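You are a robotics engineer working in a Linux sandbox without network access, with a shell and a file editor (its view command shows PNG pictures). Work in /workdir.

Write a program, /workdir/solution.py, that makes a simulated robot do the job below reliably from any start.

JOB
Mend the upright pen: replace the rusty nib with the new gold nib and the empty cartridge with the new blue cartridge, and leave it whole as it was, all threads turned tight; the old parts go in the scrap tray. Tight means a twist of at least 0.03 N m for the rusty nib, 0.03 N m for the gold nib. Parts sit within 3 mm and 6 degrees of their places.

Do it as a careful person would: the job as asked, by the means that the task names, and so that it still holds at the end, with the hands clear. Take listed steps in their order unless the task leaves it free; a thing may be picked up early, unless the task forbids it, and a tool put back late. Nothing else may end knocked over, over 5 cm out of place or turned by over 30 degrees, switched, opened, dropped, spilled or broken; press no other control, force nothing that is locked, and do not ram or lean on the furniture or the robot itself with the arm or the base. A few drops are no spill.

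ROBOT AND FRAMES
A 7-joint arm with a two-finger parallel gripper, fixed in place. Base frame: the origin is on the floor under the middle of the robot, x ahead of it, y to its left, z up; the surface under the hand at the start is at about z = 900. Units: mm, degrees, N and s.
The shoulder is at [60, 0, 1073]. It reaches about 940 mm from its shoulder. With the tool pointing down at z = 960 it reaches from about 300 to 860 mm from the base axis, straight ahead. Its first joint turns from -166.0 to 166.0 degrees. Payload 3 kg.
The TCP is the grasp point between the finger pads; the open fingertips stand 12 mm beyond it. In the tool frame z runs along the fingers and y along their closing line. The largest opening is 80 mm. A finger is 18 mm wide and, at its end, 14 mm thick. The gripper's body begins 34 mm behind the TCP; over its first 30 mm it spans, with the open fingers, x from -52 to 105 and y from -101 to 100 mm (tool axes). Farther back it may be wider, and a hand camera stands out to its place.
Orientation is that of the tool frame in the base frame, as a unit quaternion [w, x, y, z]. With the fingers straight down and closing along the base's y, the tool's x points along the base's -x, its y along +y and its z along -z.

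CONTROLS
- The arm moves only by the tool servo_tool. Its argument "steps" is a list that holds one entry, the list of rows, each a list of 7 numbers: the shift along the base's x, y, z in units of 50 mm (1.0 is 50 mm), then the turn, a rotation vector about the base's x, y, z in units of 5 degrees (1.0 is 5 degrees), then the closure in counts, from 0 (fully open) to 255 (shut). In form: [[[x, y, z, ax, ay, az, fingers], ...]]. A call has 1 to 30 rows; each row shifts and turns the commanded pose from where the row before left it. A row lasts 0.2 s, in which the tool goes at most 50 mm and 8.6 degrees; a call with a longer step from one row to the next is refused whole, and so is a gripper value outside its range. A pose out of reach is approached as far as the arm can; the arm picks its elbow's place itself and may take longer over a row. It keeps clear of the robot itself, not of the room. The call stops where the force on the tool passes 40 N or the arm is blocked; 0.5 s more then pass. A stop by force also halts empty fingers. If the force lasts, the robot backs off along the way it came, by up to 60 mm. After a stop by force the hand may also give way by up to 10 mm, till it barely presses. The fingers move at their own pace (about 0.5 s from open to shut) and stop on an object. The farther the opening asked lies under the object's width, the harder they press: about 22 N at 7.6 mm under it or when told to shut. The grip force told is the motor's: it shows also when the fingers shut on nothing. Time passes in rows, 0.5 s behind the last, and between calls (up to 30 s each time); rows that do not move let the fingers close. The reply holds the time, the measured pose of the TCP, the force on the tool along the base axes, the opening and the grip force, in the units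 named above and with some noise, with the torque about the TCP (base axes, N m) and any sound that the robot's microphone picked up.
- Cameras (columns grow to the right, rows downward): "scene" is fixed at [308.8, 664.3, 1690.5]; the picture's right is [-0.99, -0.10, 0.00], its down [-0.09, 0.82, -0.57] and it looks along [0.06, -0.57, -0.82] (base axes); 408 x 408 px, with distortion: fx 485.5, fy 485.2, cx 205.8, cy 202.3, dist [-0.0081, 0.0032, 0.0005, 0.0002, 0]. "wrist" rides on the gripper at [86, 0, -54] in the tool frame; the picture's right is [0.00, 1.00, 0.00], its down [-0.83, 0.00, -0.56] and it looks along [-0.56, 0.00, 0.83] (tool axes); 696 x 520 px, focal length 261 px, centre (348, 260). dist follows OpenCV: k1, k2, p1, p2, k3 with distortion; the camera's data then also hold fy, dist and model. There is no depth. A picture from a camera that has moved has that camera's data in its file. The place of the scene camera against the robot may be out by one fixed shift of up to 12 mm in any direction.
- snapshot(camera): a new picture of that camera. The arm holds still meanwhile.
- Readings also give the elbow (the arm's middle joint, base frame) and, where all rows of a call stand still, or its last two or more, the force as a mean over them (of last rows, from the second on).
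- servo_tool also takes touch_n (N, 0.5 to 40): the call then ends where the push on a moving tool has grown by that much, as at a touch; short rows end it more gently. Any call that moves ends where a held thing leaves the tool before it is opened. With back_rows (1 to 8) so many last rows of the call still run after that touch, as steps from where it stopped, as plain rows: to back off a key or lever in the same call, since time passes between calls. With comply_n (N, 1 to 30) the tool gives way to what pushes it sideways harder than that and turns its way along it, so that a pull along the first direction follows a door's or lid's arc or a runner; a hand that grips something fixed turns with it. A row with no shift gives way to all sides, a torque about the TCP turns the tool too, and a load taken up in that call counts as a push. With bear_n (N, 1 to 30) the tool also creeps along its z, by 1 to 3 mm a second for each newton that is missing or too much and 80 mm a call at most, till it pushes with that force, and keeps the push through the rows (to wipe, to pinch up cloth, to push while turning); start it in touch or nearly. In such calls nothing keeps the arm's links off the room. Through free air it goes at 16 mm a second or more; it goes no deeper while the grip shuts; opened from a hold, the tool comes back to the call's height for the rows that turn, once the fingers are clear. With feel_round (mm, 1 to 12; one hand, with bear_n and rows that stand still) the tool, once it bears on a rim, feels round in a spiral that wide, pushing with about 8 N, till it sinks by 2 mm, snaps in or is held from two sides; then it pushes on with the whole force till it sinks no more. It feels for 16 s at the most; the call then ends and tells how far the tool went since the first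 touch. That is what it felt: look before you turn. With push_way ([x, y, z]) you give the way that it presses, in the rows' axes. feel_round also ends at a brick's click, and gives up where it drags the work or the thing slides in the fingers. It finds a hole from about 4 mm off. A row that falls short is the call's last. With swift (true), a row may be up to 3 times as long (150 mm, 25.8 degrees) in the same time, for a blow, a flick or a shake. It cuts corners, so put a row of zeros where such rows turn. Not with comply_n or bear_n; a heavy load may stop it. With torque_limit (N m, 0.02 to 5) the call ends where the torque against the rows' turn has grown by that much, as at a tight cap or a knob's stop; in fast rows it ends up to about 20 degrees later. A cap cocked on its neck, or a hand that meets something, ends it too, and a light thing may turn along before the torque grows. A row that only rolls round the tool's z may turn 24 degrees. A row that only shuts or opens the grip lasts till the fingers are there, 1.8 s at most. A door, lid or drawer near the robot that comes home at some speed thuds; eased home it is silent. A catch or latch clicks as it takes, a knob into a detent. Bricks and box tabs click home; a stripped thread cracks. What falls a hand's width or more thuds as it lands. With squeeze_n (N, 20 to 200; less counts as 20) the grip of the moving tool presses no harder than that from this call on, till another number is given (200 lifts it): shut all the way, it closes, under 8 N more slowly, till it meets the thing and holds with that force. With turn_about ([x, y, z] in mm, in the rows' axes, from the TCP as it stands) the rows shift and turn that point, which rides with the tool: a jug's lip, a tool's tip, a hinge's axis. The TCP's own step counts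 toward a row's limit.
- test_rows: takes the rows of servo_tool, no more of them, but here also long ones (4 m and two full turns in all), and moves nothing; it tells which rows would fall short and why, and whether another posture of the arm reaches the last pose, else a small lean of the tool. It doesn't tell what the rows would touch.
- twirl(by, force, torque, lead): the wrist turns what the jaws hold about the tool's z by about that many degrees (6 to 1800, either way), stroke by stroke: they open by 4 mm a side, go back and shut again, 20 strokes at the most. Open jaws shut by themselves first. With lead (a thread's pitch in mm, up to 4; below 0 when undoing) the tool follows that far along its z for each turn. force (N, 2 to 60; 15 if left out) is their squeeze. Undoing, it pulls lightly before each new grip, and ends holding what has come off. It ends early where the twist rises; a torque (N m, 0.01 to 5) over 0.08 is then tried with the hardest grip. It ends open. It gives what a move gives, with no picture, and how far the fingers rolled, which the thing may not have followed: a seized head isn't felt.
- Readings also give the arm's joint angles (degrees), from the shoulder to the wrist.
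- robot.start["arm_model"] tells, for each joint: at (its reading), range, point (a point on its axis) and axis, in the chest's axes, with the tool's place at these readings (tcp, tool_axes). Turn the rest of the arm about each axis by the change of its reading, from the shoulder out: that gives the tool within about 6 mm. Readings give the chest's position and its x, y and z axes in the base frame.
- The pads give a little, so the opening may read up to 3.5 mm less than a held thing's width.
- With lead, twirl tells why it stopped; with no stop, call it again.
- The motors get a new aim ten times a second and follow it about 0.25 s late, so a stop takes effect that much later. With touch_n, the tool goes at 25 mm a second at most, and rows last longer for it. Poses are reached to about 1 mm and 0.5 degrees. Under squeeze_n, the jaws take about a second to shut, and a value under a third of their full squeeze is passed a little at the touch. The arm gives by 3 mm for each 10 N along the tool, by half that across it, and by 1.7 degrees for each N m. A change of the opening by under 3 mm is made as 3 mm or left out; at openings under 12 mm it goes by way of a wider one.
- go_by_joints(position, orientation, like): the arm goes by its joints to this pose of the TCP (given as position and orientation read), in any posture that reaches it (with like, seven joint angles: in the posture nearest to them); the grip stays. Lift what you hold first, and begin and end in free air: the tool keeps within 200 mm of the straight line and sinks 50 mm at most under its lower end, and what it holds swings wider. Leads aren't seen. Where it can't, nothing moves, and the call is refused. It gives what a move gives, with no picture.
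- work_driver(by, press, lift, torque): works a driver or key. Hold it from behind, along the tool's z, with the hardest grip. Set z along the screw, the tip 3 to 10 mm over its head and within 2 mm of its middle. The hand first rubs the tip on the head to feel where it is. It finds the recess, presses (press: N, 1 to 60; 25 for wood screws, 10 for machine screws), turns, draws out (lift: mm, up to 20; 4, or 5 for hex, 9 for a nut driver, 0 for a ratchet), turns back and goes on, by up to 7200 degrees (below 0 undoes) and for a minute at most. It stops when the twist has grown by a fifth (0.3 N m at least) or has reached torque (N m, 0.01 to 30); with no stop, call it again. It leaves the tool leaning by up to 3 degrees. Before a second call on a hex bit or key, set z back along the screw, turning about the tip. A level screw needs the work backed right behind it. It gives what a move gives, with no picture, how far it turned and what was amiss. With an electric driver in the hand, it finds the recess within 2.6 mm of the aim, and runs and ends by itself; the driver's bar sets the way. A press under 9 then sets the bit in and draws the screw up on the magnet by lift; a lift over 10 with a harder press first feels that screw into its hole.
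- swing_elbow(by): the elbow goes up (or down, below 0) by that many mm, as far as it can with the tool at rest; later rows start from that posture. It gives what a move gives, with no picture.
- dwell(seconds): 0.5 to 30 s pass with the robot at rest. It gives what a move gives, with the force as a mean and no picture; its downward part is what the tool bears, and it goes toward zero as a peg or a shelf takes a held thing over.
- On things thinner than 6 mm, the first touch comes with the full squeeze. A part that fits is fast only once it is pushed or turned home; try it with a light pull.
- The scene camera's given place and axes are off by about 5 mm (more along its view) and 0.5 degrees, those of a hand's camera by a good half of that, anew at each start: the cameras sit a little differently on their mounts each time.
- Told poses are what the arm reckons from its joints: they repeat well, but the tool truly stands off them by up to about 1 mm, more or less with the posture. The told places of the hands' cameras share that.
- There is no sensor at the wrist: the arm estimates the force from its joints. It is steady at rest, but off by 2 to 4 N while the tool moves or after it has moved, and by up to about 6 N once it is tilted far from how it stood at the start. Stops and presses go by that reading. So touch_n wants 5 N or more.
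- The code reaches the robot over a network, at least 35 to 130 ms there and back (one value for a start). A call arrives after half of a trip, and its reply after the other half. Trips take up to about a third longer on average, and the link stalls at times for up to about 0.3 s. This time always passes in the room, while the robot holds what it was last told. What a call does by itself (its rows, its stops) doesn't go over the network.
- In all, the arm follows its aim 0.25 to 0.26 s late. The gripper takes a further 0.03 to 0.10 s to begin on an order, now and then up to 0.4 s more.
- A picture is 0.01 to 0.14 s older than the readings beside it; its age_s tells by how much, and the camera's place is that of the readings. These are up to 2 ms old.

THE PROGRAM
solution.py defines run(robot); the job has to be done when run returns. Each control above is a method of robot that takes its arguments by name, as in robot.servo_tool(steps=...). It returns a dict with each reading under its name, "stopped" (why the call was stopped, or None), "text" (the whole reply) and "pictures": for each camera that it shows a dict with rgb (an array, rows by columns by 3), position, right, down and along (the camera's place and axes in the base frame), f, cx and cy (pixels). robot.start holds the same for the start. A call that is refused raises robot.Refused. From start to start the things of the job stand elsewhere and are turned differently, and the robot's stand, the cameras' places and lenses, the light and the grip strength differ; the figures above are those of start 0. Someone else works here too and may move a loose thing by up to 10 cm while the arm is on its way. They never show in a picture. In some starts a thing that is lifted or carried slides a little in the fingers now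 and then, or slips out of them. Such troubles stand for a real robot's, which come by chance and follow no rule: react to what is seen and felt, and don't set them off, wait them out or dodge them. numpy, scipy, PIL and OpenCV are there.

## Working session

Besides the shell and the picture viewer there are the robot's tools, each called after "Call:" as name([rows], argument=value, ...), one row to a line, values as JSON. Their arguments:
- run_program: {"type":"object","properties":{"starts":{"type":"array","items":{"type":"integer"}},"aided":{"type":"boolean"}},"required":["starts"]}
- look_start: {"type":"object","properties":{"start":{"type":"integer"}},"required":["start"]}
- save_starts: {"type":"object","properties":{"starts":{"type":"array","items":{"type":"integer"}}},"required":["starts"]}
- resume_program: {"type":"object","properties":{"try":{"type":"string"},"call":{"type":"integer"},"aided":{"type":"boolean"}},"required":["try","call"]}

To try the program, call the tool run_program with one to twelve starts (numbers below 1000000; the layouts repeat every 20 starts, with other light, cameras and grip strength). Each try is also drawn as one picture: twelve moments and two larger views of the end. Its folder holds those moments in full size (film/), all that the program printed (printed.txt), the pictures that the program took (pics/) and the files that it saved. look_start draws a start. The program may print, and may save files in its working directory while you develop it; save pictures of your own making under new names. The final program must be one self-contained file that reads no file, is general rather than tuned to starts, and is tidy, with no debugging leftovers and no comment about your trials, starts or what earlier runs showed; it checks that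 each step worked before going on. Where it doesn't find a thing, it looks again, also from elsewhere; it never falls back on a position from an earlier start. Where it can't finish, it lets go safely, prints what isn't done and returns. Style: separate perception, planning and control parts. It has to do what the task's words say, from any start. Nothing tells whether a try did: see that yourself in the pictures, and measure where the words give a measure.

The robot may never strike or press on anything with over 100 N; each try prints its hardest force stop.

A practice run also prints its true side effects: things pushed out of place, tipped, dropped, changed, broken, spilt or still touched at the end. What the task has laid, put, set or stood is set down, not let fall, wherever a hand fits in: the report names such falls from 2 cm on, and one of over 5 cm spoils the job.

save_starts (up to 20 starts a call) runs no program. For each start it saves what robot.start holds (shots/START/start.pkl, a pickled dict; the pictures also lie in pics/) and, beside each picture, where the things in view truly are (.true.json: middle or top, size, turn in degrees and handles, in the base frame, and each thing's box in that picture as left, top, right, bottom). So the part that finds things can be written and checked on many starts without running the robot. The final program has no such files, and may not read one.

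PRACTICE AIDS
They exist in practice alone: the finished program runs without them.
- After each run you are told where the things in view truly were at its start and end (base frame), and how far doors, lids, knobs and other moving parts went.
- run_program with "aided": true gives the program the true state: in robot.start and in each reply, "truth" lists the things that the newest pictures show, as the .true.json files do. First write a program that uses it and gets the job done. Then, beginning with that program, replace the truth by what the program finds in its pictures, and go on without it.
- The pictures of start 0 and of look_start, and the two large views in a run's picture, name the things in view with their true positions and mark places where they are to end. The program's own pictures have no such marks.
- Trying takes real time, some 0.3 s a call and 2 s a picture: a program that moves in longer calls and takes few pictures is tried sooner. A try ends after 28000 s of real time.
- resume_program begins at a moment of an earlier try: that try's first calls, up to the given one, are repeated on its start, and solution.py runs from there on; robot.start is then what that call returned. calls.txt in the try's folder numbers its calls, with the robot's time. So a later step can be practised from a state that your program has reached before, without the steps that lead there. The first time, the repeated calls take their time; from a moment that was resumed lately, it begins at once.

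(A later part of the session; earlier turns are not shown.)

```bash
cd /workdir && cat src/e_job.py
```

```text
# ---------------------------------------------------------------------------------------------
# Control: the job
# ---------------------------------------------------------------------------------------------

class Job:
    """The steps of the repair, and what is known about where things stand."""

    STROKE = 250.0

    def __init__(self, robot):
        self.robot, self.arm = robot, Arm(robot)
        self.mount = np.zeros(6)
        self.pen = self.socket = self.block = self.tray = self.clip = None
        self.pen_top = CAP.home + CAP.length
        self.seated = {NEW_CARTRIDGE, NEW_NIB}
        self.held, self.hang = None, 0.0
        self.cap_turn = 0.0

    # ---- what stands where ----

    def seat(self, part):
        middle, way = self.block
        return middle + way * SEATS[part].along

    def seat_look(self, part):
        return SEATS[part].filled if part in self.seated else SEATS[part].empty

    def obstacles(self, but=None):
        """Everything that stands up from the bench, except what stands at the place but."""
        posts = [(self.pen, 9, self.pen_top)]
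        posts += [(self.pen + spoke, 10, STAND_TOP - 4) for spoke in ring(34, 0, 10)]
        posts += [(self.seat(part), part.width / 2 + 2, SEATS[part].floor + part.length) for part in self.seated]
        middle, way = self.block
        posts += [(middle + way * along + np.cross(UP, way) * aside, 9, BLOCK_TOP - 4)
                  for along in range(-58, 59, 14) for aside in (-15, 15)]
        return np.vstack([post(*entry) for entry in posts if but is None or apart(entry[0], but) > 8])

    @property
    def cruise(self):
        """Height at which the hand and what it holds pass over everything."""
        tallest = max(self.pen_top, SEATS[NEW_NIB].floor + NEW_NIB.length)
        return max(BENCH + 165, tallest + (self.hang + 25 if self.held else FINGERTIP + 16))

    # ---- looking ----

    def look(self):
        return View(self.robot.snapshot(camera="wrist")["pictures"]["wrist"], self.mount)

    def look_from(self, place, yaws, higher=0.0):
        views = []
        for yaw in yaws:
            self.arm.travel(at_height(place, self.cruise + higher), yaw, self.cruise)
            views.append(self.look())
        return views

    def look_round(self, place, higher=0.0):
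        """Views from above a place from four sides."""
        yaws = self.arm.side(place) + np.array([-90, 0, 90, 180])
        return self.look_from(place, yaws if self.arm.yaw < yaws.mean() else yaws[::-1], higher)

    def look_twice(self, place, yaw):
        """Views from above a place from two sides, the last at this yaw."""
        firsts = [first for first in (yaw - 80, yaw + 80) if YAW_RANGE[0] < first - self.arm.side(place) < YAW_RANGE[1]]
        return self.look_from(place, [min(firsts, key=lambda first: abs(first - self.arm.yaw)), yaw])

    def find_pen(self):
        """Get a rough place on which two pictures agree, then measure the pen from above."""
        arm = self.arm
        hint = spot_pen([View(self.robot.start["pictures"]["scene"])], arm.shoulder, 850)
        guesses = [] if hint is None else [hint]
        for side in [arm.side(guess) for guess in guesses] + [50, 75, 25, 0, -25, -50, -75]:
            arm.reach_out(at_height(arm.shoulder + heading(side) * 350, BENCH + 330), side)
            pen = spot_pen([self.look()], arm.pos, 450)
            if pen is None:
                continue
            if any(apart(pen, guess) < 45 for guess in guesses):
                views = self.look_round(pen)
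                pen = spot_pen(views, pen, 30)
                if pen is not None:
                    (self.pen, _), share = fit_rods(views, [CAPPED_PEN, BARREL], [pen, pen], calibrate=True)
                    self.socket, self.clip = self.pen, spot_clip(views, self.pen, CAP.home)
                    if share > 0.5 and self.clip is not None:
                        return views
            else:
                guesses.append(pen)
        raise Trouble("the pen was not found")

    def find_block(self, views, near):
        """Find the spares block in these views or else from higher up, and measure it from above."""
        looks = [(SEATS[part].along, self.seat_look(part)) for part in SEATS]
        for higher in (90, 170, None):
            self.block = spot_block(views, looks, near, 330, self.pen)
            if self.block:
                views = self.look_round(self.block[0])
                self.block = spot_block(views, looks, self.block[0], 80, self.pen)
            if self.block:
                places, share = fit_rods(views, [self.seat_look(part) for part in SEATS],
                                         [self.seat(part) for part in SEATS], calibrate=True)
                self.block = places[1], heading(bearing(places[0] - places[1]))
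                if share > 0.5:
                    return
            if higher:
                views = self.look_round(near, higher)
        raise Trouble("the spares block was not found")

    def find_tray(self, views, near):
        """Find the tray in these views or else from higher up."""
        for higher in (90, 170, None):
            self.tray = spot_tray(views, near, 330)
            if self.tray:
                return
            if higher:
                views = self.look_round(near, higher)
        raise Trouble("the scrap tray was not found")

    def measure_tray(self):
        """From right above, since it may have been moved."""
        for _ in range(3):
            middle = self.tray[0]
            side = self.arm.side(middle)
            self.find_tray(self.look_from(middle, [np.clip(self.arm.yaw, side - 90, side + 180)]), middle)
            if apart(self.tray[0], middle) < 20:
                return
        raise Trouble("the scrap tray does not stay where it was seen")

    def measure_seat(self, part, clip=None):
        """Place of a seat in the block, or of the part in it, the yaw to work there at, and the views."""
        for _ in range(3):
            place = self.seat(part)
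            yaw = choose_yaw(at_height(place, SEATS[part].floor + part.hang), self.arm.side(place), part.width + 14,
                             self.obstacles(but=place), self.arm.yaw, clip)
            views = self.look_twice(place, yaw)
            (found,), share = fit_rods(views, [self.seat_look(part)], [place])
            if share > 0.6 and apart(found, place) < 4:
                return found, yaw, views
            self.find_block(views, place)
        raise Trouble(f"the place of the {part.name} in the spares block was not found")

    def measure_barrel(self, yaw):
        """The barrel has some play in the stand, so it is measured anew before anything is fitted to it."""
        for look in (lambda: self.look_twice(self.pen, yaw), lambda: self.look_round(self.pen)):
            (found,), share = fit_rods(look(), [BARREL], [self.pen])
            if share > 0.5 and apart(found, self.pen) < 4:
                self.pen = found
                return
        raise Trouble("the barrel does not stand in its stand")

    # ---- handling ----

    def holds(self, part):
        return -2.5 < self.arm.width - part.width < 1.8

    def grip(self, part, pos, yaw):
        """Come down round a standing part and shut the fingers. Tells whether they hold it."""
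        arm = self.arm
        arm.open(part.width + 14)
        over = at_height(pos, pos[2] - part.hang + part.length + FINGERTIP + 10)
        arm.travel(over, yaw, self.cruise if apart(arm.pos, pos) > 5 else over[2])
        if arm.move(pos, step=5, touch_n=10):
            arm.settle(pos, hand_frame(yaw))
            arm.shut()
            if self.holds(part):
                return True
            arm.open(part.width + 14)
        arm.move(over)
        return False

    def lift(self, part):
        """Carry the gripped part straight up, clear of everything."""
        self.held, self.hang = part, part.hang
        self.arm.move(at_height(self.arm.aim_pos, self.cruise), step=12)
        if not self.holds(part):
            raise Trouble(f"the {part.name} slipped out of the fingers")

    def release(self, part):
        self.arm.open(part.width + 14)
        self.held = None

    def lean(self, force, angle, limit):
        """Tip the gripped pen along the closing line, from this angle on, until it binds with this force."""
        arm = self.arm
        pivot, pos, rot, way = at_height(self.pen, PIVOT), arm.aim_pos, arm.aim_rot, arm.aim_rot[:, 1]
        unloaded = arm.force @ way
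        while True:
            tip = turn(np.cross(UP, way) * angle)
            arm.move(pivot + tip @ (pos - pivot), tip @ rot, step=3, rest=2)
            if unloaded - arm.force @ way >= force or angle >= limit:
                return angle
            angle += 0.75

    def straighten(self):
        """Undo a lean."""
        height = PIVOT + np.linalg.norm(self.arm.aim_pos - at_height(self.pen, PIVOT))
        self.arm.move(at_height(self.pen, height), hand_frame(self.arm.yaw), step=3)

    def band(self):
        """Height of the barrel's band; a leaning hand tips the barrel about half as far as itself."""
        return band_height(self.look(), self.pen, (UP - self.arm.aim_rot[:, 2]) / 2)

    def regrip(self, part, angle, height):
        """Let go of a part in the pen, roll back by this angle and grip it again."""
        arm = self.arm
        yaw = arm.yaw + angle
        arm.open(part.width + 14)
        arm.roll(angle, step=22)
        arm.settle(at_height(self.pen, height), hand_frame(yaw))
        arm.shut()
        if not self.holds(part):
            raise Trouble(f"the {part.name} could not be gripped again")

    def lower_into(self, place, yaw, rim, passed, force=7):
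        """Lower the held part's foot past a rim, to under the height passed; where it lands sooner, try beside."""
        arm, rot = self.arm, hand_frame(yaw)
        start = rim + self.hang + 8
        arm.travel(at_height(place, start), yaw, self.cruise if apart(arm.pos, place) > 5 else start)
        for k, (x, y) in enumerate(SEARCH):
            aim = place + rot[:, 0] * x + rot[:, 1] * y
            arm.settle(at_height(aim, start), rot, self.hang, within=0.45)
            arm.move(at_height(arm.aim_pos, passed + self.hang - 2 - 0.3 * force), step=2, touch_n=force * (1 + k / 25))
            if arm.pos[2] - self.hang < passed:
                return
            start = arm.pos[2] + 4
            arm.move(at_height(arm.aim_pos, start))
        raise Trouble(f"the {self.held.name} does not go in")

    def stand_barrel(self):
        """Set the barrel upright between the flat pads, should it have been left leaning."""
        arm, grip = self.arm, at_height(self.socket, MOUTH - 6)
        side = arm.side(self.socket)
        yaw = np.clip(arm.yaw, side - 90, side + 180)
        for _ in range(4):
            self.measure_barrel(yaw)
            if apart(self.pen, self.socket) < 0.7:
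                return
            across = bearing(self.pen - self.socket) + 90
            yaw = min(yaw_choices(side), key=lambda choice: abs(wrapped(choice - across, 180)) + abs(choice - yaw) / 30)
            arm.open(30)
            arm.travel(at_height(grip, self.pen_top + FINGERTIP + 8), yaw, arm.aim_pos[2])
            arm.move(grip, step=5, touch_n=10)
            arm.settle(grip, hand_frame(yaw), within=0.45)
            arm.shut()
            arm.shift(-UP * 8, step=1, touch_n=5)
            arm.open(26)

    def push_down(self, height, force, step=1.5):
        """Sink until the push has grown to this force, expected with the TCP at this height."""
        self.arm.move(at_height(self.arm.aim_pos, height - 8 - 0.3 * force), step=step, touch_n=force)

    def press_home(self, part, foot):
        """Press the released part's top with the shut fingertips; their height tells whether it is home."""
        arm, height = self.arm, part.home + part.length + FINGERTIP
        over = at_height(self.pen, foot + part.length + FINGERTIP + 10)
        arm.move(over + UP * 8)
        arm.shut()
        for force in (22, 30, 36):
            arm.settle(over, arm.aim_rot)
            self.push_down(height, force)
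            proud = arm.pos[2] - height
            arm.move(over)
            if abs(proud) < 2:
                return
        raise Trouble(f"the {part.name} stands {proud:.1f} mm off its seat")

    def pull_off(self, part, yaw, force, limit, stages):
        """Pull a push-fitted part off the barrel, which the lean holds back."""
        arm, pos = self.arm, at_height(self.pen, part.home + part.hang)
        for attempt in range(4):
            if not self.grip(part, pos, yaw):
                pos = pos + UP * (arm.width > part.width)
                continue
            self.lean(force + 4 * attempt, 4, limit + attempt)
            start, axis, band = arm.aim_pos, -arm.aim_rot[:, 2], self.band()
            if all(arm.move(start + axis * length, step=4) and self.band() < band + 4 for length in stages):
                self.straighten()
                if self.holds(part):
                    return
            else:
                arm.move(start, step=2, touch_n=30)
                self.straighten()
        raise Trouble(f"the {part.name} does not come off")

    def take_from_block(self, part, clip=None):
        """Lift a part out of its seat; returns the hand's yaw."""
        for _ in range(3):
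            place, yaw, _ = self.measure_seat(part, clip)
            if self.grip(part, at_height(place, SEATS[part].floor + part.hang), yaw):
                self.seated.remove(part)
                self.lift(part)
                return yaw
        raise Trouble(f"the {part.name} could not be taken from the spares block")

    def scrap(self, aside):
        """Lay the held part into the tray, this far from its middle."""
        arm, part = self.arm, self.held
        self.measure_tray()
        side = arm.side(self.tray[0])
        for yaw, arc in laying_plans(part, self.hang, self.tray, aside, side, self.obstacles()):
            over, rot = at_height(arc[0], self.cruise), hand_frame(yaw, LAY_PITCH)
            steeper = hand_frame(yaw, LAY_PITCH + 8)
            if arm.can_reach(yaw, [(over, hand_frame(yaw)), (over, rot), (arc[0], rot), (arc[-1], steeper)]):
                break
        else:
            raise Trouble("the hand has no room at the scrap tray")
        arm.travel(over, yaw, self.cruise)
        arm.move(over, rot)
        arm.move(arc[0] + UP * 20, step=15)
        arm.follow(arm.line(arc[0], step=4) + [(pos, rot) for pos in arc[1:]], touch_n=15)
        if not self.holds(part) or arm.pos[2] > arc[0][2] + 12:
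            raise Trouble(f"the {part.name} did not get into the tray")
        self.release(part)
        arm.move(at_height(arm.aim_pos, self.cruise), step=15)
        arm.move(None, hand_frame(yaw))

    # ---- the steps ----

    def survey(self):
        views = self.find_pen()
        self.find_block(views, self.pen)
        self.find_tray(views, self.pen)

    def take_cap_off(self):
        arm = self.arm
        yaw = choose_yaw(at_height(self.pen, CAP.home + CAP.hang), arm.side(self.pen), 31,
                         self.obstacles(but=self.pen), arm.yaw, self.clip)
        self.pull_off(CAP, yaw, 11, 7.5, [14])
        self.pen_top = OLD_NIB.home + OLD_NIB.length
        self.lift(CAP)
        hole, parked_yaw, _ = self.measure_seat(CAP)
        self.lower_into(hole, parked_yaw, BLOCK_TOP, BLOCK_TOP - 6)
        self.push_down(SEATS[CAP].floor + self.hang, 6)
        self.release(CAP)
        self.seated.add(CAP)
        self.cap_turn = parked_yaw - yaw - bearing(self.block[1])

    def unscrew_old_nib(self):
        arm, height = self.arm, OLD_NIB.home + OLD_NIB.hang
        yaw = arm.side(self.pen) - 75
        self.measure_barrel(yaw)
        if not any(self.grip(OLD_NIB, at_height(self.pen, height), yaw) for _ in range(2)):
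            raise Trouble("the rusty nib could not be gripped")
        band, angle = self.band(), 4
        for stroke in range(1, 16):
            angle = self.lean(7 if stroke < 7 else 12, angle, 8 if stroke < 7 else 10)
            arm.roll(self.STROKE, self.STROKE / 360)
            if stroke * self.STROKE > THREAD_TURN:
                arm.shift(-arm.aim_rot[:, 2] * 4, step=2)
                self.straighten()
                arm.shift(UP * 8, step=4)
                if self.band() < band + 4 and self.holds(OLD_NIB):
                    self.pen_top = OLD_CARTRIDGE.home + OLD_CARTRIDGE.length
                    self.lift(OLD_NIB)
                    return self.scrap(20)
                arm.shift(-UP * 12, step=2, touch_n=8)
            else:
                self.straighten()
            self.regrip(OLD_NIB, -self.STROKE, height + min(stroke * self.STROKE, THREAD_TURN) / 360)
        raise Trouble("the rusty nib does not come off")

    def pull_old_cartridge(self):
        yaw = np.clip(self.arm.yaw, *(self.arm.side(self.pen) + np.array([-90, 180])))
        self.measure_barrel(yaw)
        self.pull_off(OLD_CARTRIDGE, yaw, 7, 8.5, [10, 30, 58])
        self.pen_top = MOUTH
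        self.lift(OLD_CARTRIDGE)
        self.scrap(-20)

    def fit_new_cartridge(self):
        arm = self.arm
        self.stand_barrel()
        yaw = np.clip(self.take_from_block(NEW_CARTRIDGE), *(arm.side(self.pen) + np.array([-90, 180])))
        self.measure_barrel(yaw)
        self.lower_into(self.pen, yaw, MOUTH, LEDGE - 8, force=24)
        arm.move(at_height(arm.aim_pos, MOUTH + FINGERTIP + 30), step=2.5, rest=2, touch_n=32)
        arm.move(at_height(arm.aim_pos, MOUTH + FINGERTIP), step=2.5, touch_n=32)
        if arm.pos[2] - self.hang > LEDGE - 15:
            raise Trouble("the blue cartridge jams in the barrel")
        self.release(NEW_CARTRIDGE)
        self.pen_top = NEW_CARTRIDGE.home + NEW_CARTRIDGE.length
        self.press_home(NEW_CARTRIDGE, arm.pos[2] - self.hang)

    def screw_new_nib(self):
        arm, height = self.arm, NEW_NIB.home + NEW_NIB.hang
        self.stand_barrel()
        self.take_from_block(NEW_NIB)
        yaw = arm.side(self.pen) + 165
        self.measure_barrel(yaw)
        self.lower_into(self.pen, yaw, self.pen_top, MOUTH + 6)
        self.push_down(height + 3, 5, step=1)
        self.held, self.pen_top = None, NEW_NIB.home + NEW_NIB.length + 3
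        angle, strokes = 4, int(THREAD_TURN // self.STROKE)
        for stroke in range(1, strokes + 1):
            angle = self.lean(3, angle, 6)
            arm.roll(-self.STROKE, -self.STROKE / 360)
            self.straighten()
            self.regrip(NEW_NIB, self.STROKE, height + (THREAD_TURN - stroke * self.STROKE) / 360)
        for attempt in range(12):
            angle = self.lean(min(4 + attempt, 9), angle - 0.75, min(7.5 + attempt / 2, 10))
            tight = arm.twirl(45, 0.055)
            arm.open(NEW_NIB.width + 14)
            self.straighten()
            if tight:
                self.pen_top = NEW_NIB.home + NEW_NIB.length
                return
            self.regrip(NEW_NIB, yaw - arm.yaw, height)
        raise Trouble("the gold nib does not get tight")

    def put_cap_on(self):
        arm = self.arm
        self.measure_seat(CAP)
        turned = self.cap_turn + bearing(self.block[1])
        yaw = self.take_from_block(CAP, self.clip + turned) - turned
        yaw = min(yaw_choices(arm.side(self.pen)), key=lambda choice: abs(wrapped(choice - yaw)))
        self.measure_barrel(yaw)
        self.lower_into(self.pen, yaw, self.pen_top, MOUTH + 20)
        self.push_down(CAP.home + self.hang, 26)
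        self.release(CAP)
        self.pen_top = CAP.home + CAP.length
        self.press_home(CAP, arm.pos[2] - self.hang)

    def stand_clear(self):
        self.arm.move(at_height(self.arm.aim_pos, max(self.arm.aim_pos[2], self.cruise + 70)))


def run(robot):
    job = Job(robot)
    steps = [("finding the things", job.survey),
             ("taking the cap off", job.take_cap_off),
             ("scrapping the rusty nib", job.unscrew_old_nib),
             ("scrapping the empty cartridge", job.pull_old_cartridge),
             ("fitting the blue cartridge", job.fit_new_cartridge),
             ("screwing the gold nib tight", job.screw_new_nib),
             ("putting the cap on", job.put_cap_on)]
    for done, (_, step) in enumerate(steps):
        try:
            step()
        except (Trouble, robot.Refused) as trouble:
            print(f"Stopped: {trouble}. Not done: {', '.join(name for name, _ in steps[done:])}.")
            break
    else:
        print("The pen is mended.")
    job.stand_clear()
```

```bash
cd /workdir && cat src/b_see.py; ls dev runs/052 runs/052/* | head -120
```

```text
# ---------------------------------------------------------------------------------------------
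# Perception
# ---------------------------------------------------------------------------------------------

def ramp(value, low, high):
    return np.clip((value - low) / (high - low), 0, 1)


def grid(centre, reach, step):
    """Places on the floor plane in a square round a point."""
    x, y = np.meshgrid(*[np.arange(-reach, reach + 1e-6, step)] * 2)
    return np.column_stack([x.ravel() + centre[0], y.ravel() + centre[1], np.zeros(x.size)])


def ring(radius, z, count=12):
    return np.array([heading(angle) * radius + UP * z for angle in np.arange(count) * 360 / count])


class View:
    """One picture and its camera. mount is the camera's shift and turn off its told place."""

    def __init__(self, picture, mount=None):
        self.mount = np.zeros(6) if mount is None else mount
        self.origin = np.array(picture["position"], float)
        self.axes = np.column_stack([picture["right"], picture["down"], picture["along"]])
        self.focal, self.centre = picture["f"], np.array([picture["cx"], picture["cy"]])
        rgb = cv2.GaussianBlur(picture["rgb"].astype(np.float32), (0, 0), 0.7)
        red, green, blue = np.log(rgb + 6).transpose(2, 0, 1)
        self.maps = {
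            "green": rgb[..., 1].copy(),
            "dark": -green,
            "warm": red - blue,
            "red": ramp(red - green, 0.55, 0.8) * ramp(blue - green, -0.8, -0.5),
            "blue": ramp(blue - np.maximum(red, green), 0.2, 0.55),
            "gold": ramp(green - blue, 0.65, 0.95),
            "tint": np.hypot(red - green, blue - green),
        }

    def project(self, points, mount=None):
        """Pixels of points; NaN for points behind the camera."""
        mount = self.mount if mount is None else mount
        local = ((points - self.origin) @ self.axes - mount[:3]) @ turn(mount[3:])
        depth = np.where(local[..., 2:] > 10, local[..., 2:], np.nan)
        return self.centre + self.focal * local[..., :2] / depth

    def at(self, name, pixels):
        """A map's values at pixels; NaN outside the picture."""
        flat = np.nan_to_num(pixels.reshape(-1, 2), nan=-9.0) - 0.5
        values = map_coordinates(self.maps[name], flat.T[::-1], order=1, cval=np.nan)
        return values.reshape(pixels.shape[:-1])

    def sample(self, name, points):
        return self.at(name, self.project(points))

    def across(self, points):
        """Level directions square to the lines of sight."""
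        way = np.cross(UP, points - self.origin)
        return way / (np.linalg.norm(way, axis=-1, keepdims=True) + 1e-9)


def mean_seen(values, least=0.5):
    """Mean over the first axis of what is in the picture; NaN where too little is."""
    values = np.asarray(values)
    seen = np.isfinite(values)
    mean = np.nansum(values, axis=0) / np.maximum(seen.sum(axis=0), 1)
    return np.where(seen.mean(axis=0) >= least, mean, np.nan)


def rod_score(view, rod, places):
    """How well a rod or a hole stands out from what is beside it, at each place; 1 at best."""
    if rod.low == rod.high:
        inside, beside = (mean_seen(view.sample(rod.colour, places + ring(radius, rod.low, 8)[:, None]), 1)
                          for radius in (rod.radius / 2, rod.radius + 4))
        return np.clip(inside - beside, -1, 1)
    aside = view.across(places) * (1.6 * rod.radius + 3)
    axis = places + UP * np.linspace(rod.low, rod.high, 8)[:, None, None]
    beside = np.maximum(view.sample(rod.colour, axis + aside), view.sample(rod.colour, axis - aside))
    return mean_seen(np.clip(view.sample(rod.colour, axis) - beside, -1, 1), 0.9)


def spot_pen(views, near, reach):
    """The capped pen: a red bar that rises from a dark stand."""
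    places = grid(near, reach, min(4, reach / 20))
    whole = Rod("red", 8, STAND_TOP + 4, CAP.home + CAP.length - 2)
    scores = np.nan_to_num(mean_seen([rod_score(view, whole, places) for view in views]))
    places, scores = places[scores > 0.3], scores[scores > 0.3]
    stand, bench = (mean_seen([mean_seen(view.sample("dark", places + points[:, None])) for view in views])
                    for points in (ring(24, STAND_TOP), ring(75, BENCH)))
    scores = np.nan_to_num(scores * ramp(stand - bench, 0.1, 0.5))
    return places[scores.argmax()] if np.any(scores > 0.3) else None


def spot_block(views, looks, near, reach, pen):
    """Middle and direction of the spares block, from the view that shows its row of seats best.

    looks pairs each seat's distance along the block with the rod that shows there.
    """
    step, found, least = 2.0, None, 0.5
    places = grid(near, reach, step)
    size = int(np.sqrt(len(places)))
    for view in views:
        maps = [np.nan_to_num(rod_score(view, rod, places) * (apart(places, pen) > 40)).reshape(size, size)
                for _, rod in looks]
        for angle in range(0, 360, 3):
            shifts = [np.rint(-heading(angle)[1::-1] * along / step).astype(int) for along, _ in looks]
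            scores = np.mean([np.roll(scores, shift, (0, 1)) for scores, shift in zip(maps, shifts)], axis=0)
            if scores.max() > least:
                found, least = (places[scores.argmax()], heading(angle)), scores.max()
    return found


def outline(rod, place, radius, view):
    """Points on a rod's two sides, or on its rim if it has no length, with their outward and along directions."""
    if rod.low == rod.high:
        out = ring(1, 0, 32)
        return at_height(place, rod.low) + out * radius, out, np.cross(UP, out)
    toward = view.origin[:2] - place[:2]
    angle = np.degrees(np.arccos(min(1, radius / np.linalg.norm(toward))))
    out = np.repeat([heading(bearing(toward) + angle), heading(bearing(toward) - angle)], 14, axis=0)
    heights = np.tile(np.linspace(rod.low, rod.high, 14), 2)
    return at_height(place, 0) + out * radius + UP * heights[:, None], out, np.tile(UP, (28, 1))


def find_edges(view, points, out, along, window, mount):
    """Near each point of a dark thing's outline, the pixel where the picture brightens outward."""
    pixels = view.project(points, mount)
    tangent = view.project(points + along, mount) - pixels
    tangent /= np.linalg.norm(tangent, axis=1, keepdims=True)
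    normal = tangent[:, ::-1] * [1, -1]
    normal *= np.sign(np.sum(normal * (view.project(points + out, mount) - pixels), axis=1))[:, None]
    steps = np.arange(-window - 1, window + 1.01, 0.125)
    profile = np.mean([view.at("green", (pixels + tangent * k)[:, None] + normal[:, None] * steps[:, None])
                       for k in (-1, 0, 1)], axis=0)
    rise = np.nan_to_num(profile[:, 16:] - profile[:, :-16])
    contrast = rise / np.nan_to_num(profile[:, :-16] + 15, nan=1)
    steps = steps[8:-8]
    near_peak = np.abs(steps - steps[contrast.argmax(axis=1)][:, None]) < 1.5
    offset = steps[np.where(near_peak, rise, 0).argmax(axis=1)]
    found = (contrast.max(axis=1) > 0.15) & (np.abs(offset) < window)
    return pixels + normal * offset[:, None], normal, found


def fit_rods(views, rods, places, calibrate=False):
    """Fit a rigid group of dark upright rods, first guessed at places, to the edges in several views.

    Returns their places and the least share of a rod's outline that was seen where the fit puts it.
    With calibrate, the camera's mount, which the views share, is corrected too.
    """
    mount = views[0].mount
    start = np.concatenate([mount, places[0][:2], [0], [rod.radius for rod in rods]])
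    leeway = np.array(([3] * 3 + [0.3] * 3 if calibrate else [1e-3] * 6) + [20, 20, 10] + [0.3] * len(rods))
    pairs = [(k, view) for k in range(len(rods)) for view in views]

    def place(values, k):
        return at_height(values[6:8], 0) + turn(UP * values[8]) @ (places[k] - places[0])

    def model(values, k, view):
        return outline(rods[k], place(values, k), values[9 + k], view)

    def misses(values):
        return [np.where(found, np.sum(normal * (edge - view.project(model(values, k, view)[0], values[:6])), axis=1),
                         np.nan) for (k, view), (edge, normal, found) in zip(pairs, edges)]

    values = start
    for window in (10, 6, 3, 2) if calibrate else (6, 3, 2):
        edges = [find_edges(view, *model(values, k, view), window, values[:6]) for k, view in pairs]
        values = start + leeway * least_squares(
            lambda x: np.concatenate([np.nan_to_num(np.concatenate(misses(start + leeway * x))), x]),
            (values - start) / leeway, loss="soft_l1", f_scale=window / 6).x
    share = np.array([np.mean(np.abs(miss) < 1) for miss in misses(values)]).reshape(len(rods), -1).mean(axis=1).min()
    if calibrate and share > 0.5:
        mount[:] = values[:6]
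    return [place(values, k) for k in range(len(rods))], share


def spot_tray(views, near, reach):
    """Middle and long direction of the grey tray on the wooden bench."""
    step = 3.0
    places = grid(near, reach, step)
    greys = []
    for view in views:
        pixels = view.project(places + UP * (TRAY_FLOOR + 4))
        pixels[pixels[:, 1] > FINGERTIP_ROW] = np.nan
        warm, dark, tint = (view.at(name, pixels) for name in ("warm", "dark", "tint"))
        greys.append(ramp(np.nanmedian(warm) - warm, 0.15, 0.3) * (1 - ramp(tint, 0.25, 0.35))
                     * (1 - ramp(dark - np.nanmedian(dark), 0.9, 1.3)))
    grey = np.nan_to_num(mean_seen(greys, 0.01)).reshape(int(np.sqrt(len(places))), -1)
    cells = grid((0, 0), 105, step)
    angles, scores = range(0, 180, 3), []
    for angle in angles:
        beyond = (np.abs(cells @ turn(UP * angle))[:, :2] - TRAY_HALF).max(axis=1)
        inside, round_it = beyond < 4, (beyond > 7) & (beyond < 22)
        kernel = (inside / inside.sum() - round_it / round_it.sum()).reshape(int(np.sqrt(len(cells))), -1)
        scores.append(cv2.filter2D(grey, -1, kernel, borderType=cv2.BORDER_CONSTANT).ravel())
    k, cell = np.unravel_index(np.argmax(scores), np.shape(scores))
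    return (places[cell], angles[k]) if scores[k][cell] > 0.6 else None


def spot_clip(views, cap, foot):
    """Direction in which the gold clip stands out from an upright cap whose foot is at this height."""
    ways = ring(1, 0, 72)
    scores = []
    for view in views:
        gold = mean_seen([view.sample("gold", cap + ways * 11 + UP * (foot + z)) for z in range(36, 62, 3)])
        scores.append(np.where(ways @ heading(bearing(view.origin - cap)) > -0.2, gold, np.nan))
    scores = np.nan_to_num(mean_seen(scores, 0.01))
    return bearing(scores ** 4 @ ways) if scores.max() > 0.3 else None


def band_height(view, pen, axis=UP):
    """Height at which the barrel's red gives way to its gold band, with the pen leaning along axis."""
    heights = np.arange(STAND_TOP + 12, MOUTH + 40, 0.25)
    front = at_height(pen, PIVOT) + axis * (heights - PIVOT)[:, None] + heading(bearing(view.origin - pen)) * 6.5
    red = mean_seen([view.sample("red", front + view.across(front) * aside) for aside in (-3, -1.5, 0, 1.5, 3)])
    red = np.nan_to_num(red) > 0.5
    ends = np.flatnonzero(red[:-4] & ~red[1:-3] & ~red[4:])
    return heights[ends[0]] if len(ends) else np.inf
dev:
base.py
build.sh
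cfg.py
collect.py
data.py
e1.py
e2.py
e3.py
ed.py
exp.py
exp_mast.py
kin.py
lay.py
mont.py
shots.py
src.py
sumry.py
trace.pyls: cannot access 'runs/052': No such file or directory
ls: cannot access 'runs/052/*': No such file or directory
```

```bash
cd /workdir && ls; ls runs | tail -30; cat dev/sumry.py dev/shots.py dev/trace.py dev/build.sh dev/ed.py
```

```text
__pycache__
dev
pics
runs
shots
solution.py
src
start0
041_start2
042_start2
043_start2
044_start10
044_start12
044_start16
044_start2
044_start3
044_start4
044_start5
044_start7
045_start3
046_start3
047_start3
048_start3
049_start3
050_start3
051_start4
052_start1003
052_start1006
052_start1009
052_start1010
052_start1011
052_start1012
052_start1013
052_start1014
052_start1015
052_start1017
052_start1018
052_start1019
import sys,re,glob,pickle,numpy as np
for d in sorted(sum([glob.glob(f'/workdir/runs/{a}_start*') for a in sys.argv[1:]],[])):
    T=open(d+'/trace.txt').read(); P=open(d+'/printed.txt').read().strip().split('\n')[-1][:70]
    def sec(a,b):
        m=re.search(r'^> %s.*?(?=^> %s|\Z)'%(a,b),T,re.S|re.M); return m.group(0) if m else ''
    held=[(n,float(x),float(s),int(t)) for n,x,s,t in re.findall(r'HELD (.*?) x(\S+) y\S+ slid(\S+) t(\d+)',T)]
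    odd=[h for h in held if abs(h[1])>2.6 or abs(h[2])>2.4 or h[3]>3]
    hops=[len(re.findall('stopped in',m)) for m in re.findall(r'> lower_into.*?\n(.*?)(?=^  [>#<]|^>)',T,re.S|re.M)]
    tw=' '.join('%d%s'%(float(a),'!' if 'twist' in b else '?' if 'stopped' in b else '') for a,b in re.findall(r'fingers rolled: (\S+)(.*)',T))
    c=re.search(r'> lower_into[^\n]*966.*?\n  #\d+ servo[^\n]*F \[[^\]]*, (\S+)\]',T,re.S)
    rel=''
    try:
        S=pickle.load(open(d+'/shots.pkl','rb')); R=[]
        for s in S:
            t={x['name']:x for x in s['truth'] or [] if 'centre' in x}
            if 'gold nib' in t and 'pen barrel' in t and (s['held']=='gold nib' or abs(t['gold nib']['centre'][2]-1008)<3): R.append((s['held'],t['gold nib']['yaw']-t['pen barrel']['yaw']))
        a=[r for h,r in R if h=='gold nib'][-1]; b=[r for h,r in R if h!='gold nib'][0]; rel='%d'%(1080-((b-a+180)%360-180))
    except Exception as e: pass
    print(d.split('_')[-1],'|',P,'| strokes',sec('unscrew_old_nib','pull_old').count('> lean'),'pulls',sec('take_cap_off','unscrew').count('> lean'),sec('pull_old','fit_new').count('> lean'),'hops',hops,'cartF',c and c.group(1),'tw',tw,'turn',rel,'odd',odd,'refind',T.count('> find_block')-1,'trays',T.count('> find_tray')-3,re.findall(r'heard: (\w+)',T))
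import pickle,glob,numpy as np
from PIL import Image
def shots(run):
    S=pickle.load(open(f'{run}/shots.pkl','rb')); F=sorted(glob.glob(f'{run}/pics/*.png')); F=[f for f in F if '/000_' not in f]
    assert len(F)==len(S),(len(F),len(S))
    for s,f in zip(S,F): s['file']=f
    return S
def pic(s): return dict(s['pic'],rgb=np.array(Image.open(s['file']).convert('RGB')))


# ======== development tracing (never part of the final program) ========
import pickle, traceback
_run = run
LOG = open('trace.txt', 'w')
SHOTS = []
NAMES = ('pen cap', 'pen barrel', 'rusty nib', 'empty cartridge', 'gold nib', 'blue cartridge', 'spares block', 'scrap tray')
def log(*a):
    print(*a, file=LOG); LOG.flush()
def fmt(v):
    if isinstance(v, Part): return v.name
    if isinstance(v, np.ndarray): return str(np.round(v, 1).tolist()) if v.size <= 6 else 'arr'
    if isinstance(v, (float, np.floating)): return '%.2f' % v
    if isinstance(v, (list, tuple)): return '[' + ','.join(fmt(x) for x in v[:6]) + ']'
    if isinstance(v, (View, Rod)): return type(v).__name__[0]
    return str(v)
def run(robot):
    state = dict(n=0, depth=0, last={}, job=None)
    class R:
        Refused = robot.Refused
        start = robot.start
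        def __getattr__(s, k):
            f = getattr(robot, k)
            def g(**kw):
                r = f(**kw); state["n"] += 1
                pad = '  ' * state['depth'] + '#%d ' % state['n']
                if k == 'snapshot':
                    j = state['job']; ch = []
                    for t in r.get('truth', []):
                        if t['name'] in NAMES and 'centre' in t:
                            d = ([int(c) for c in t['centre']], t.get('yaw'), t.get('tilt'))
                            if state['last'].get(t['name']) != d: ch.append('%s %s y%s t%s' % (t['name'], *d)); state['last'][t['name']] = d
                    for t in r.get('truth', []):
                        if j.held and j.held.name in t['name'] and 'centre' in t and t['name'] in NAMES:
                            d = (np.array(t['centre']) - j.arm.pos) @ j.arm.rot
                            ch.append('HELD %s x%.1f y%.1f slid%.1f t%s' % (j.held.name, d[0], d[1], d[2] + j.held.length / 2 - j.held.hang, t.get('tilt')))
                    log(pad + 'snap', fmt(j.arm.pos), '; '.join(ch))
                    SHOTS.append(dict(n=state['n'], pic={a: b for a, b in list(r['pictures'].values())[0].items() if a != 'rgb'}, truth=r.get('truth'), pos=j.arm.pos, rot=j.arm.rot, width=j.arm.width, mount=j.mount.copy(), held=j.held and j.held.name, hang=j.hang, pen=j.pen))
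                elif k == 'test_rows':
                    if 'would' in r['text']: log(pad + 'test', r['text'][:110])
                else:
                    extra = [l for l in r['text'].split('\n') if not l.startswith(('t:', 'position', 'orientation', 'wrist_', 'width', 'grip_f', 'joint', 'elbow', 'chest', 'mean', 'stops so'))]
                    log(pad + k[:5], 't', r['t'], r['position'], 'F', r.get('mean force', r['wrist_force']), 'w', r['width'], *[e[:60] for e in extra])
                return r
            return g
    def wrap(owner, name):
        f = getattr(owner, name) if isinstance(owner, type) else owner[name]
        def g(*a, **kw):
            if owner is Job: state['job'] = a[0]
            log('  ' * state['depth'] + '>', name, *[fmt(x) for x in a[owner is Job:]][:6]) if owner is Job and name not in ('band',) else None
            state['depth'] += 1
            try: r = f(*a, **kw)
            finally: state['depth'] -= 1
            if r is not None or owner is not Job: log('  ' * state['depth'] + '<', name, fmt(r))
            return r
        setattr(owner, name, g) if isinstance(owner, type) else owner.__setitem__(name, g)
    for n, f in list(vars(Job).items()):
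        if callable(f) and n not in ('__init__', 'seat', 'seat_look', 'obstacles', 'look', 'look_from', 'look_round', 'look_twice', 'holds'): wrap(Job, n)
    for n in [n for n in globals() if n.startswith('spot_')] + ['fit_rods', 'choose_yaw']: wrap(globals(), n)
    try: _run(R())
    except Exception: traceback.print_exc(limit=-3); traceback.print_exc(file=LOG)
    pickle.dump(SHOTS, open('shots.pkl', 'wb'))
#!/bin/sh
cd /workdir
cat src/a_head.py src/b_see.py src/c_plan.py src/d_arm.py src/e_job.py > solution.py
for f in "$@"; do cat dev/$f.py >> solution.py; done
python3 -m py_compile solution.py
def sub(f,a,b):
    f='/workdir/'+f; s=open(f).read(); assert s.count(a)==1,(f,s.count(a),a); open(f,'w').write(s.replace(a,b))
def func(f,name,new):
    """replace a def (method or function) by new text"""
    import re
    f='/workdir/'+f; s=open(f).read()
    m=re.search(r'^( *)def %s\(.*?(?=^\1(?:def |@|class |# ----)|^\S|\Z)'%name,s,re.S|re.M) 
    ind=m.group(1); lines=s[m.start():].split('\n'); k=1
    while k<len(lines) and (not lines[k].strip() or lines[k].startswith(ind+' ')): k+=1
    while not lines[k-1].strip(): k-=1
    open(f,'w').write(s[:m.start()]+new.strip('\n')+'\n'+'\n'.join(lines[k:]))
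```

```bash
cd /workdir && awk '/^> take_cap_off/,/^> unscrew/' runs/052_start1018/trace.txt | cut -c1-210 | head -120
```

```text
> take_cap_off
  < choose_yaw -24.16
  > pull_off cap -24.16 11 7.50 [14]
    > grip cap [371.0, 309.3, 1030.0] -24.16
      #21 servo t 39.5 [389.2, 479.0, 1082.6] F [2.47, 2.36, -0.93] w 31.1
      #22 servo t 42.0 [370.9, 309.0, 1076.4] F [0.9, 2.3, -1.2] w 31.1
      #23 servo t 44.5 [370.9, 309.4, 1030.2] F [0.5, 1.3, -1.2] w 31.1
      #24 servo t 46.1 [370.9, 309.3, 1030.3] F [0.71, 0.98, -0.12] w 16.2
    < grip True
    > lean 11 4 7.50
      #25 servo t 47.6 [374.0, 315.9, 1030.3] F [1.84, 0.56, -1.02] w 16.2
      #26 servo t 48.8 [374.3, 316.7, 1030.3] F [0.7, -3.76, -0.8] w 16.2
      #27 servo t 49.9 [374.7, 316.9, 1030.3] F [-1.27, -5.05, 0.19] w 15.9
      #28 servo t 51.0 [374.9, 317.2, 1030.2] F [-3.6, -10.66, 2.31] w 16.2
    < lean 6.25
      #29 snap [374.9, 317.2, 1030.2] pen cap [372, 316, 1017] y-91.0 t5; pen barrel [371, 311, 943] y-91.0 t4
    < band 973.00
    #30 servo t 52.4 [375.6, 319.6, 1042.2] F [-0.8, -1.1, -2.9] w 15.9 heard: pop
      #31 snap [375.6, 319.6, 1042.2] pen cap [373, 318, 1029] y-91.0 t7; rusty nib [373, 315, 1008] y-90.0 t4; pen barrel [371, 311, 943] y-90.0 t4
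    < band 972.50
    > straighten
      #32 servo t 54.0 [371.1, 309.9, 1044.9] F [-0.2, 1.7, -1.7] w 15.9
  > lift cap
    #33 servo t 55.8 [370.8, 309.4, 1115.6] F [0.5, 2.7, -2.7] w 16.2
  > measure_seat cap
    < choose_yaw 74.31
    #34 servo t 58.1 [387.0, 439.7, 1114.9] F [0.58, 1.83, -0.49] w 16.2
    #35 snap [387.0, 439.7, 1114.9] pen cap [385, 439, 1102] y-73.0 t0; rusty nib [370, 310, 1008] y-90.0 t0; pen barrel [370, 310, 943] y-90.0 t0; HELD cap x1.9 y-0.9 slid-0.1 t0
    #36 servo t 61.6 [387.5, 439.3, 1114.8] F [-0.06, 1.53, -1.56] w 16.2
    #37 snap [387.5, 439.3, 1114.8] pen cap [387, 438, 1102] y7.0 t0; HELD cap x1.3 y0.1 slid-0.2 t0
    < fit_rods [[[387.2, 438.8, 0.0]],1.00]
  < measure_seat [[387.2, 438.8, 0.0],74.31,[V,V]]
  > lower_into [387.2, 438.8, 0.0] 74.31 930.00 924.00
    #38 servo t 64.1 [387.8, 439.1, 988.2] F [2.54, 1.41, -0.93] w 16.2
    #39 servo t 65.0 [387.8, 439.1, 988.2] F [2.6, 1.3, -0.5] w 16.2
    #40 servo t 65.9 [387.0, 438.8, 987.7] F [2.4, 0.0, -1.2] w 16.2
    #41 servo t 68.0 [387.0, 438.6, 979.8] F [0.7, 2.5, 1.2] w 16.2 stopped in row 8: the force on the tool changed by as much a
    #42 servo t 68.8 [387.0, 438.5, 984.2] F [1.1, 1.6, -2.9] w 16.2
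    #43 servo t 69.7 [387.0, 438.4, 984.0] F [1.2, 1.7, -2.7] w 16.2
    #44 servo t 70.7 [386.6, 438.0, 983.4] F [1.9, 1.4, -1.8] w 16.2
    #45 servo t 72.2 [386.8, 438.1, 979.7] F [1.0, 2.1, 0.1] w 16.2 stopped in row 5: the force on the tool changed by as much a
    #46 servo t 72.9 [386.6, 437.9, 984.0] F [1.3, 1.9, -3.0] w 16.2
    #47 servo t 73.8 [387.7, 439.2, 983.1] F [0.9, 2.2, -2.3] w 16.2
    #48 servo t 74.8 [386.6, 439.7, 984.2] F [2.1, 1.1, -3.0] w 16.2
    #49 servo t 75.7 [388.0, 440.0, 983.0] F [1.0, 0.4, -2.3] w 16.2
    #50 servo t 76.7 [387.1, 440.7, 984.2] F [1.3, 0.6, -2.7] w 16.2
    #51 servo t 77.6 [388.1, 440.2, 984.2] F [1.1, 1.5, -3.0] w 16.2
    #52 servo t 78.5 [388.1, 440.2, 982.8] F [1.5, 0.5, -2.3] w 16.2
    #53 servo t 80.2 [387.6, 440.2, 979.8] F [1.9, 1.3, -1.4] w 16.2 stopped in row 6: the force on the tool changed by as much a
    #54 servo t 81.0 [387.5, 440.4, 983.8] F [0.8, 2.9, -3.7] w 16.2
    #55 servo t 81.9 [387.1, 439.6, 983.8] F [1.2, 1.8, -3.7] w 16.2
    #56 servo t 82.9 [385.7, 439.2, 983.6] F [1.9, 2.1, -2.8] w 16.2
    #57 servo t 84.3 [385.9, 439.1, 979.7] F [1.4, 2.0, -0.3] w 16.2 stopped in row 5: the force on the tool changed by as much a
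    #58 servo t 85.1 [385.7, 439.1, 984.2] F [2.3, 0.8, -2.0] w 16.2
    #59 servo t 86.0 [387.5, 438.8, 983.7] F [1.8, 0.3, -1.2] w 16.2
    #60 servo t 87.0 [388.2, 438.3, 983.6] F [1.9, 0.6, -2.1] w 16.2
    #61 servo t 88.4 [388.2, 438.3, 979.5] F [1.2, 2.1, -0.1] w 16.2 stopped in row 4: the force on the tool changed by as much a
    #62 servo t 89.1 [388.2, 438.3, 983.3] F [1.2, 2.7, -0.8] w 16.2
    #63 servo t 90.0 [387.2, 439.1, 983.3] F [1.5, 3.0, -1.3] w 16.2
    #64 servo t 91.7 [387.2, 439.0, 979.4] F [0.4, 2.0, 0.1] w 16.2 stopped in row 6: the force on the tool changed by as much a
    #65 servo t 92.5 [387.1, 439.0, 983.8] F [0.5, 1.7, -0.5] w 16.2
    #66 servo t 93.4 [387.7, 437.8, 982.7] F [1.4, 0.9, -0.7] w 16.2
    #67 servo t 94.4 [387.1, 436.8, 983.7] F [2.0, 1.4, -0.6] w 16.2
    #68 servo t 95.3 [387.1, 436.8, 983.7] F [1.8, 1.5, -0.5] w 16.2
    #69 servo t 96.2 [386.4, 436.4, 983.0] F [1.3, 1.5, -1.3] w 16.2
    #70 servo t 97.8 [386.4, 436.5, 979.7] F [-0.7, 1.3, 0.0] w 16.2 stopped in row 5: the force on the tool changed by as much a
    #71 servo t 98.5 [386.3, 436.5, 983.5] F [-1.1, 0.5, -1.2] w 16.2
    #72 servo t 99.5 [386.7, 439.3, 983.5] F [1.0, 0.8, -1.4] w 16.2
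    #73 servo t 100.4 [387.8, 441.0, 983.8] F [-0.1, 1.6, -0.5] w 16.2
    #74 servo t 102.1 [387.7, 440.8, 979.6] F [1.7, 2.2, -0.7] w 16.2 stopped in row 6: the force on the tool changed by as much a
    #75 servo t 102.9 [387.9, 440.6, 983.8] F [0.9, 2.4, -2.7] w 16.2
    #76 servo t 103.8 [385.4, 440.1, 983.9] F [0.1, 1.4, -1.5] w 16.2
    #77 servo t 104.8 [385.5, 440.1, 983.8] F [0.2, 1.4, -1.6] w 16.2
    #78 servo t 105.7 [385.0, 439.0, 982.6] F [-0.8, 2.2, -0.9] w 16.2
    #79 servo t 106.6 [384.1, 439.6, 983.9] F [0.9, 1.4, -2.4] w 16.2
    #80 servo t 107.6 [385.2, 439.9, 983.7] F [0.8, 2.5, -1.2] w 16.2
    #81 servo t 108.5 [385.1, 440.0, 983.7] F [0.8, 2.4, -1.3] w 16.2
    #82 servo t 110.2 [385.2, 439.9, 978.9] F [2.8, 1.2, 0.9] w 16.2 stopped in row 6: the force on the tool changed by as much a
    #83 servo t 111.0 [385.0, 440.0, 982.6] F [1.1, 0.3, -1.3] w 16.2
    #84 servo t 111.9 [387.4, 438.4, 983.0] F [0.9, 0.6, -2.9] w 16.2
    #85 servo t 112.8 [389.2, 438.2, 983.0] F [0.9, 1.0, -2.8] w 16.2
    #86 servo t 113.8 [389.1, 438.3, 983.0] F [0.8, 0.9, -2.8] w 16.2
    #87 servo t 114.8 [389.1, 438.3, 983.0] F [1.0, 0.9, -2.8] w 16.2
    #88 servo t 115.7 [389.9, 438.0, 982.9] F [0.9, 1.7, -2.5] w 16.2
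    #89 servo t 117.4 [390.3, 438.4, 978.9] F [2.3, 1.1, -1.3] w 16.2 stopped in row 6: the force on the tool changed by as much a
    #90 servo t 118.1 [390.2, 438.7, 982.9] F [2.3, 1.8, -2.8] w 16.2
    #91 servo t 119.1 [388.4, 438.8, 982.5] F [2.0, 1.0, -2.5] w 16.2
    #92 servo t 120.0 [387.0, 438.4, 982.8] F [2.6, 1.0, -3.0] w 16.2
    #93 servo t 121.0 [387.6, 438.8, 982.8] F [1.8, 0.3, -3.8] w 16.2
    #94 servo t 122.6 [387.3, 438.8, 979.0] F [0.4, 1.6, -0.1] w 16.2 stopped in row 5: the force on the tool changed by as much a
    #95 servo t 123.3 [387.2, 438.7, 983.3] F [0.7, 0.5, -1.5] w 16.2
> stand_clear
  #96 servo t 125.7 [387.4, 438.9, 1184.9] F [0.2, 2.3, -1.2] w 16.2
```

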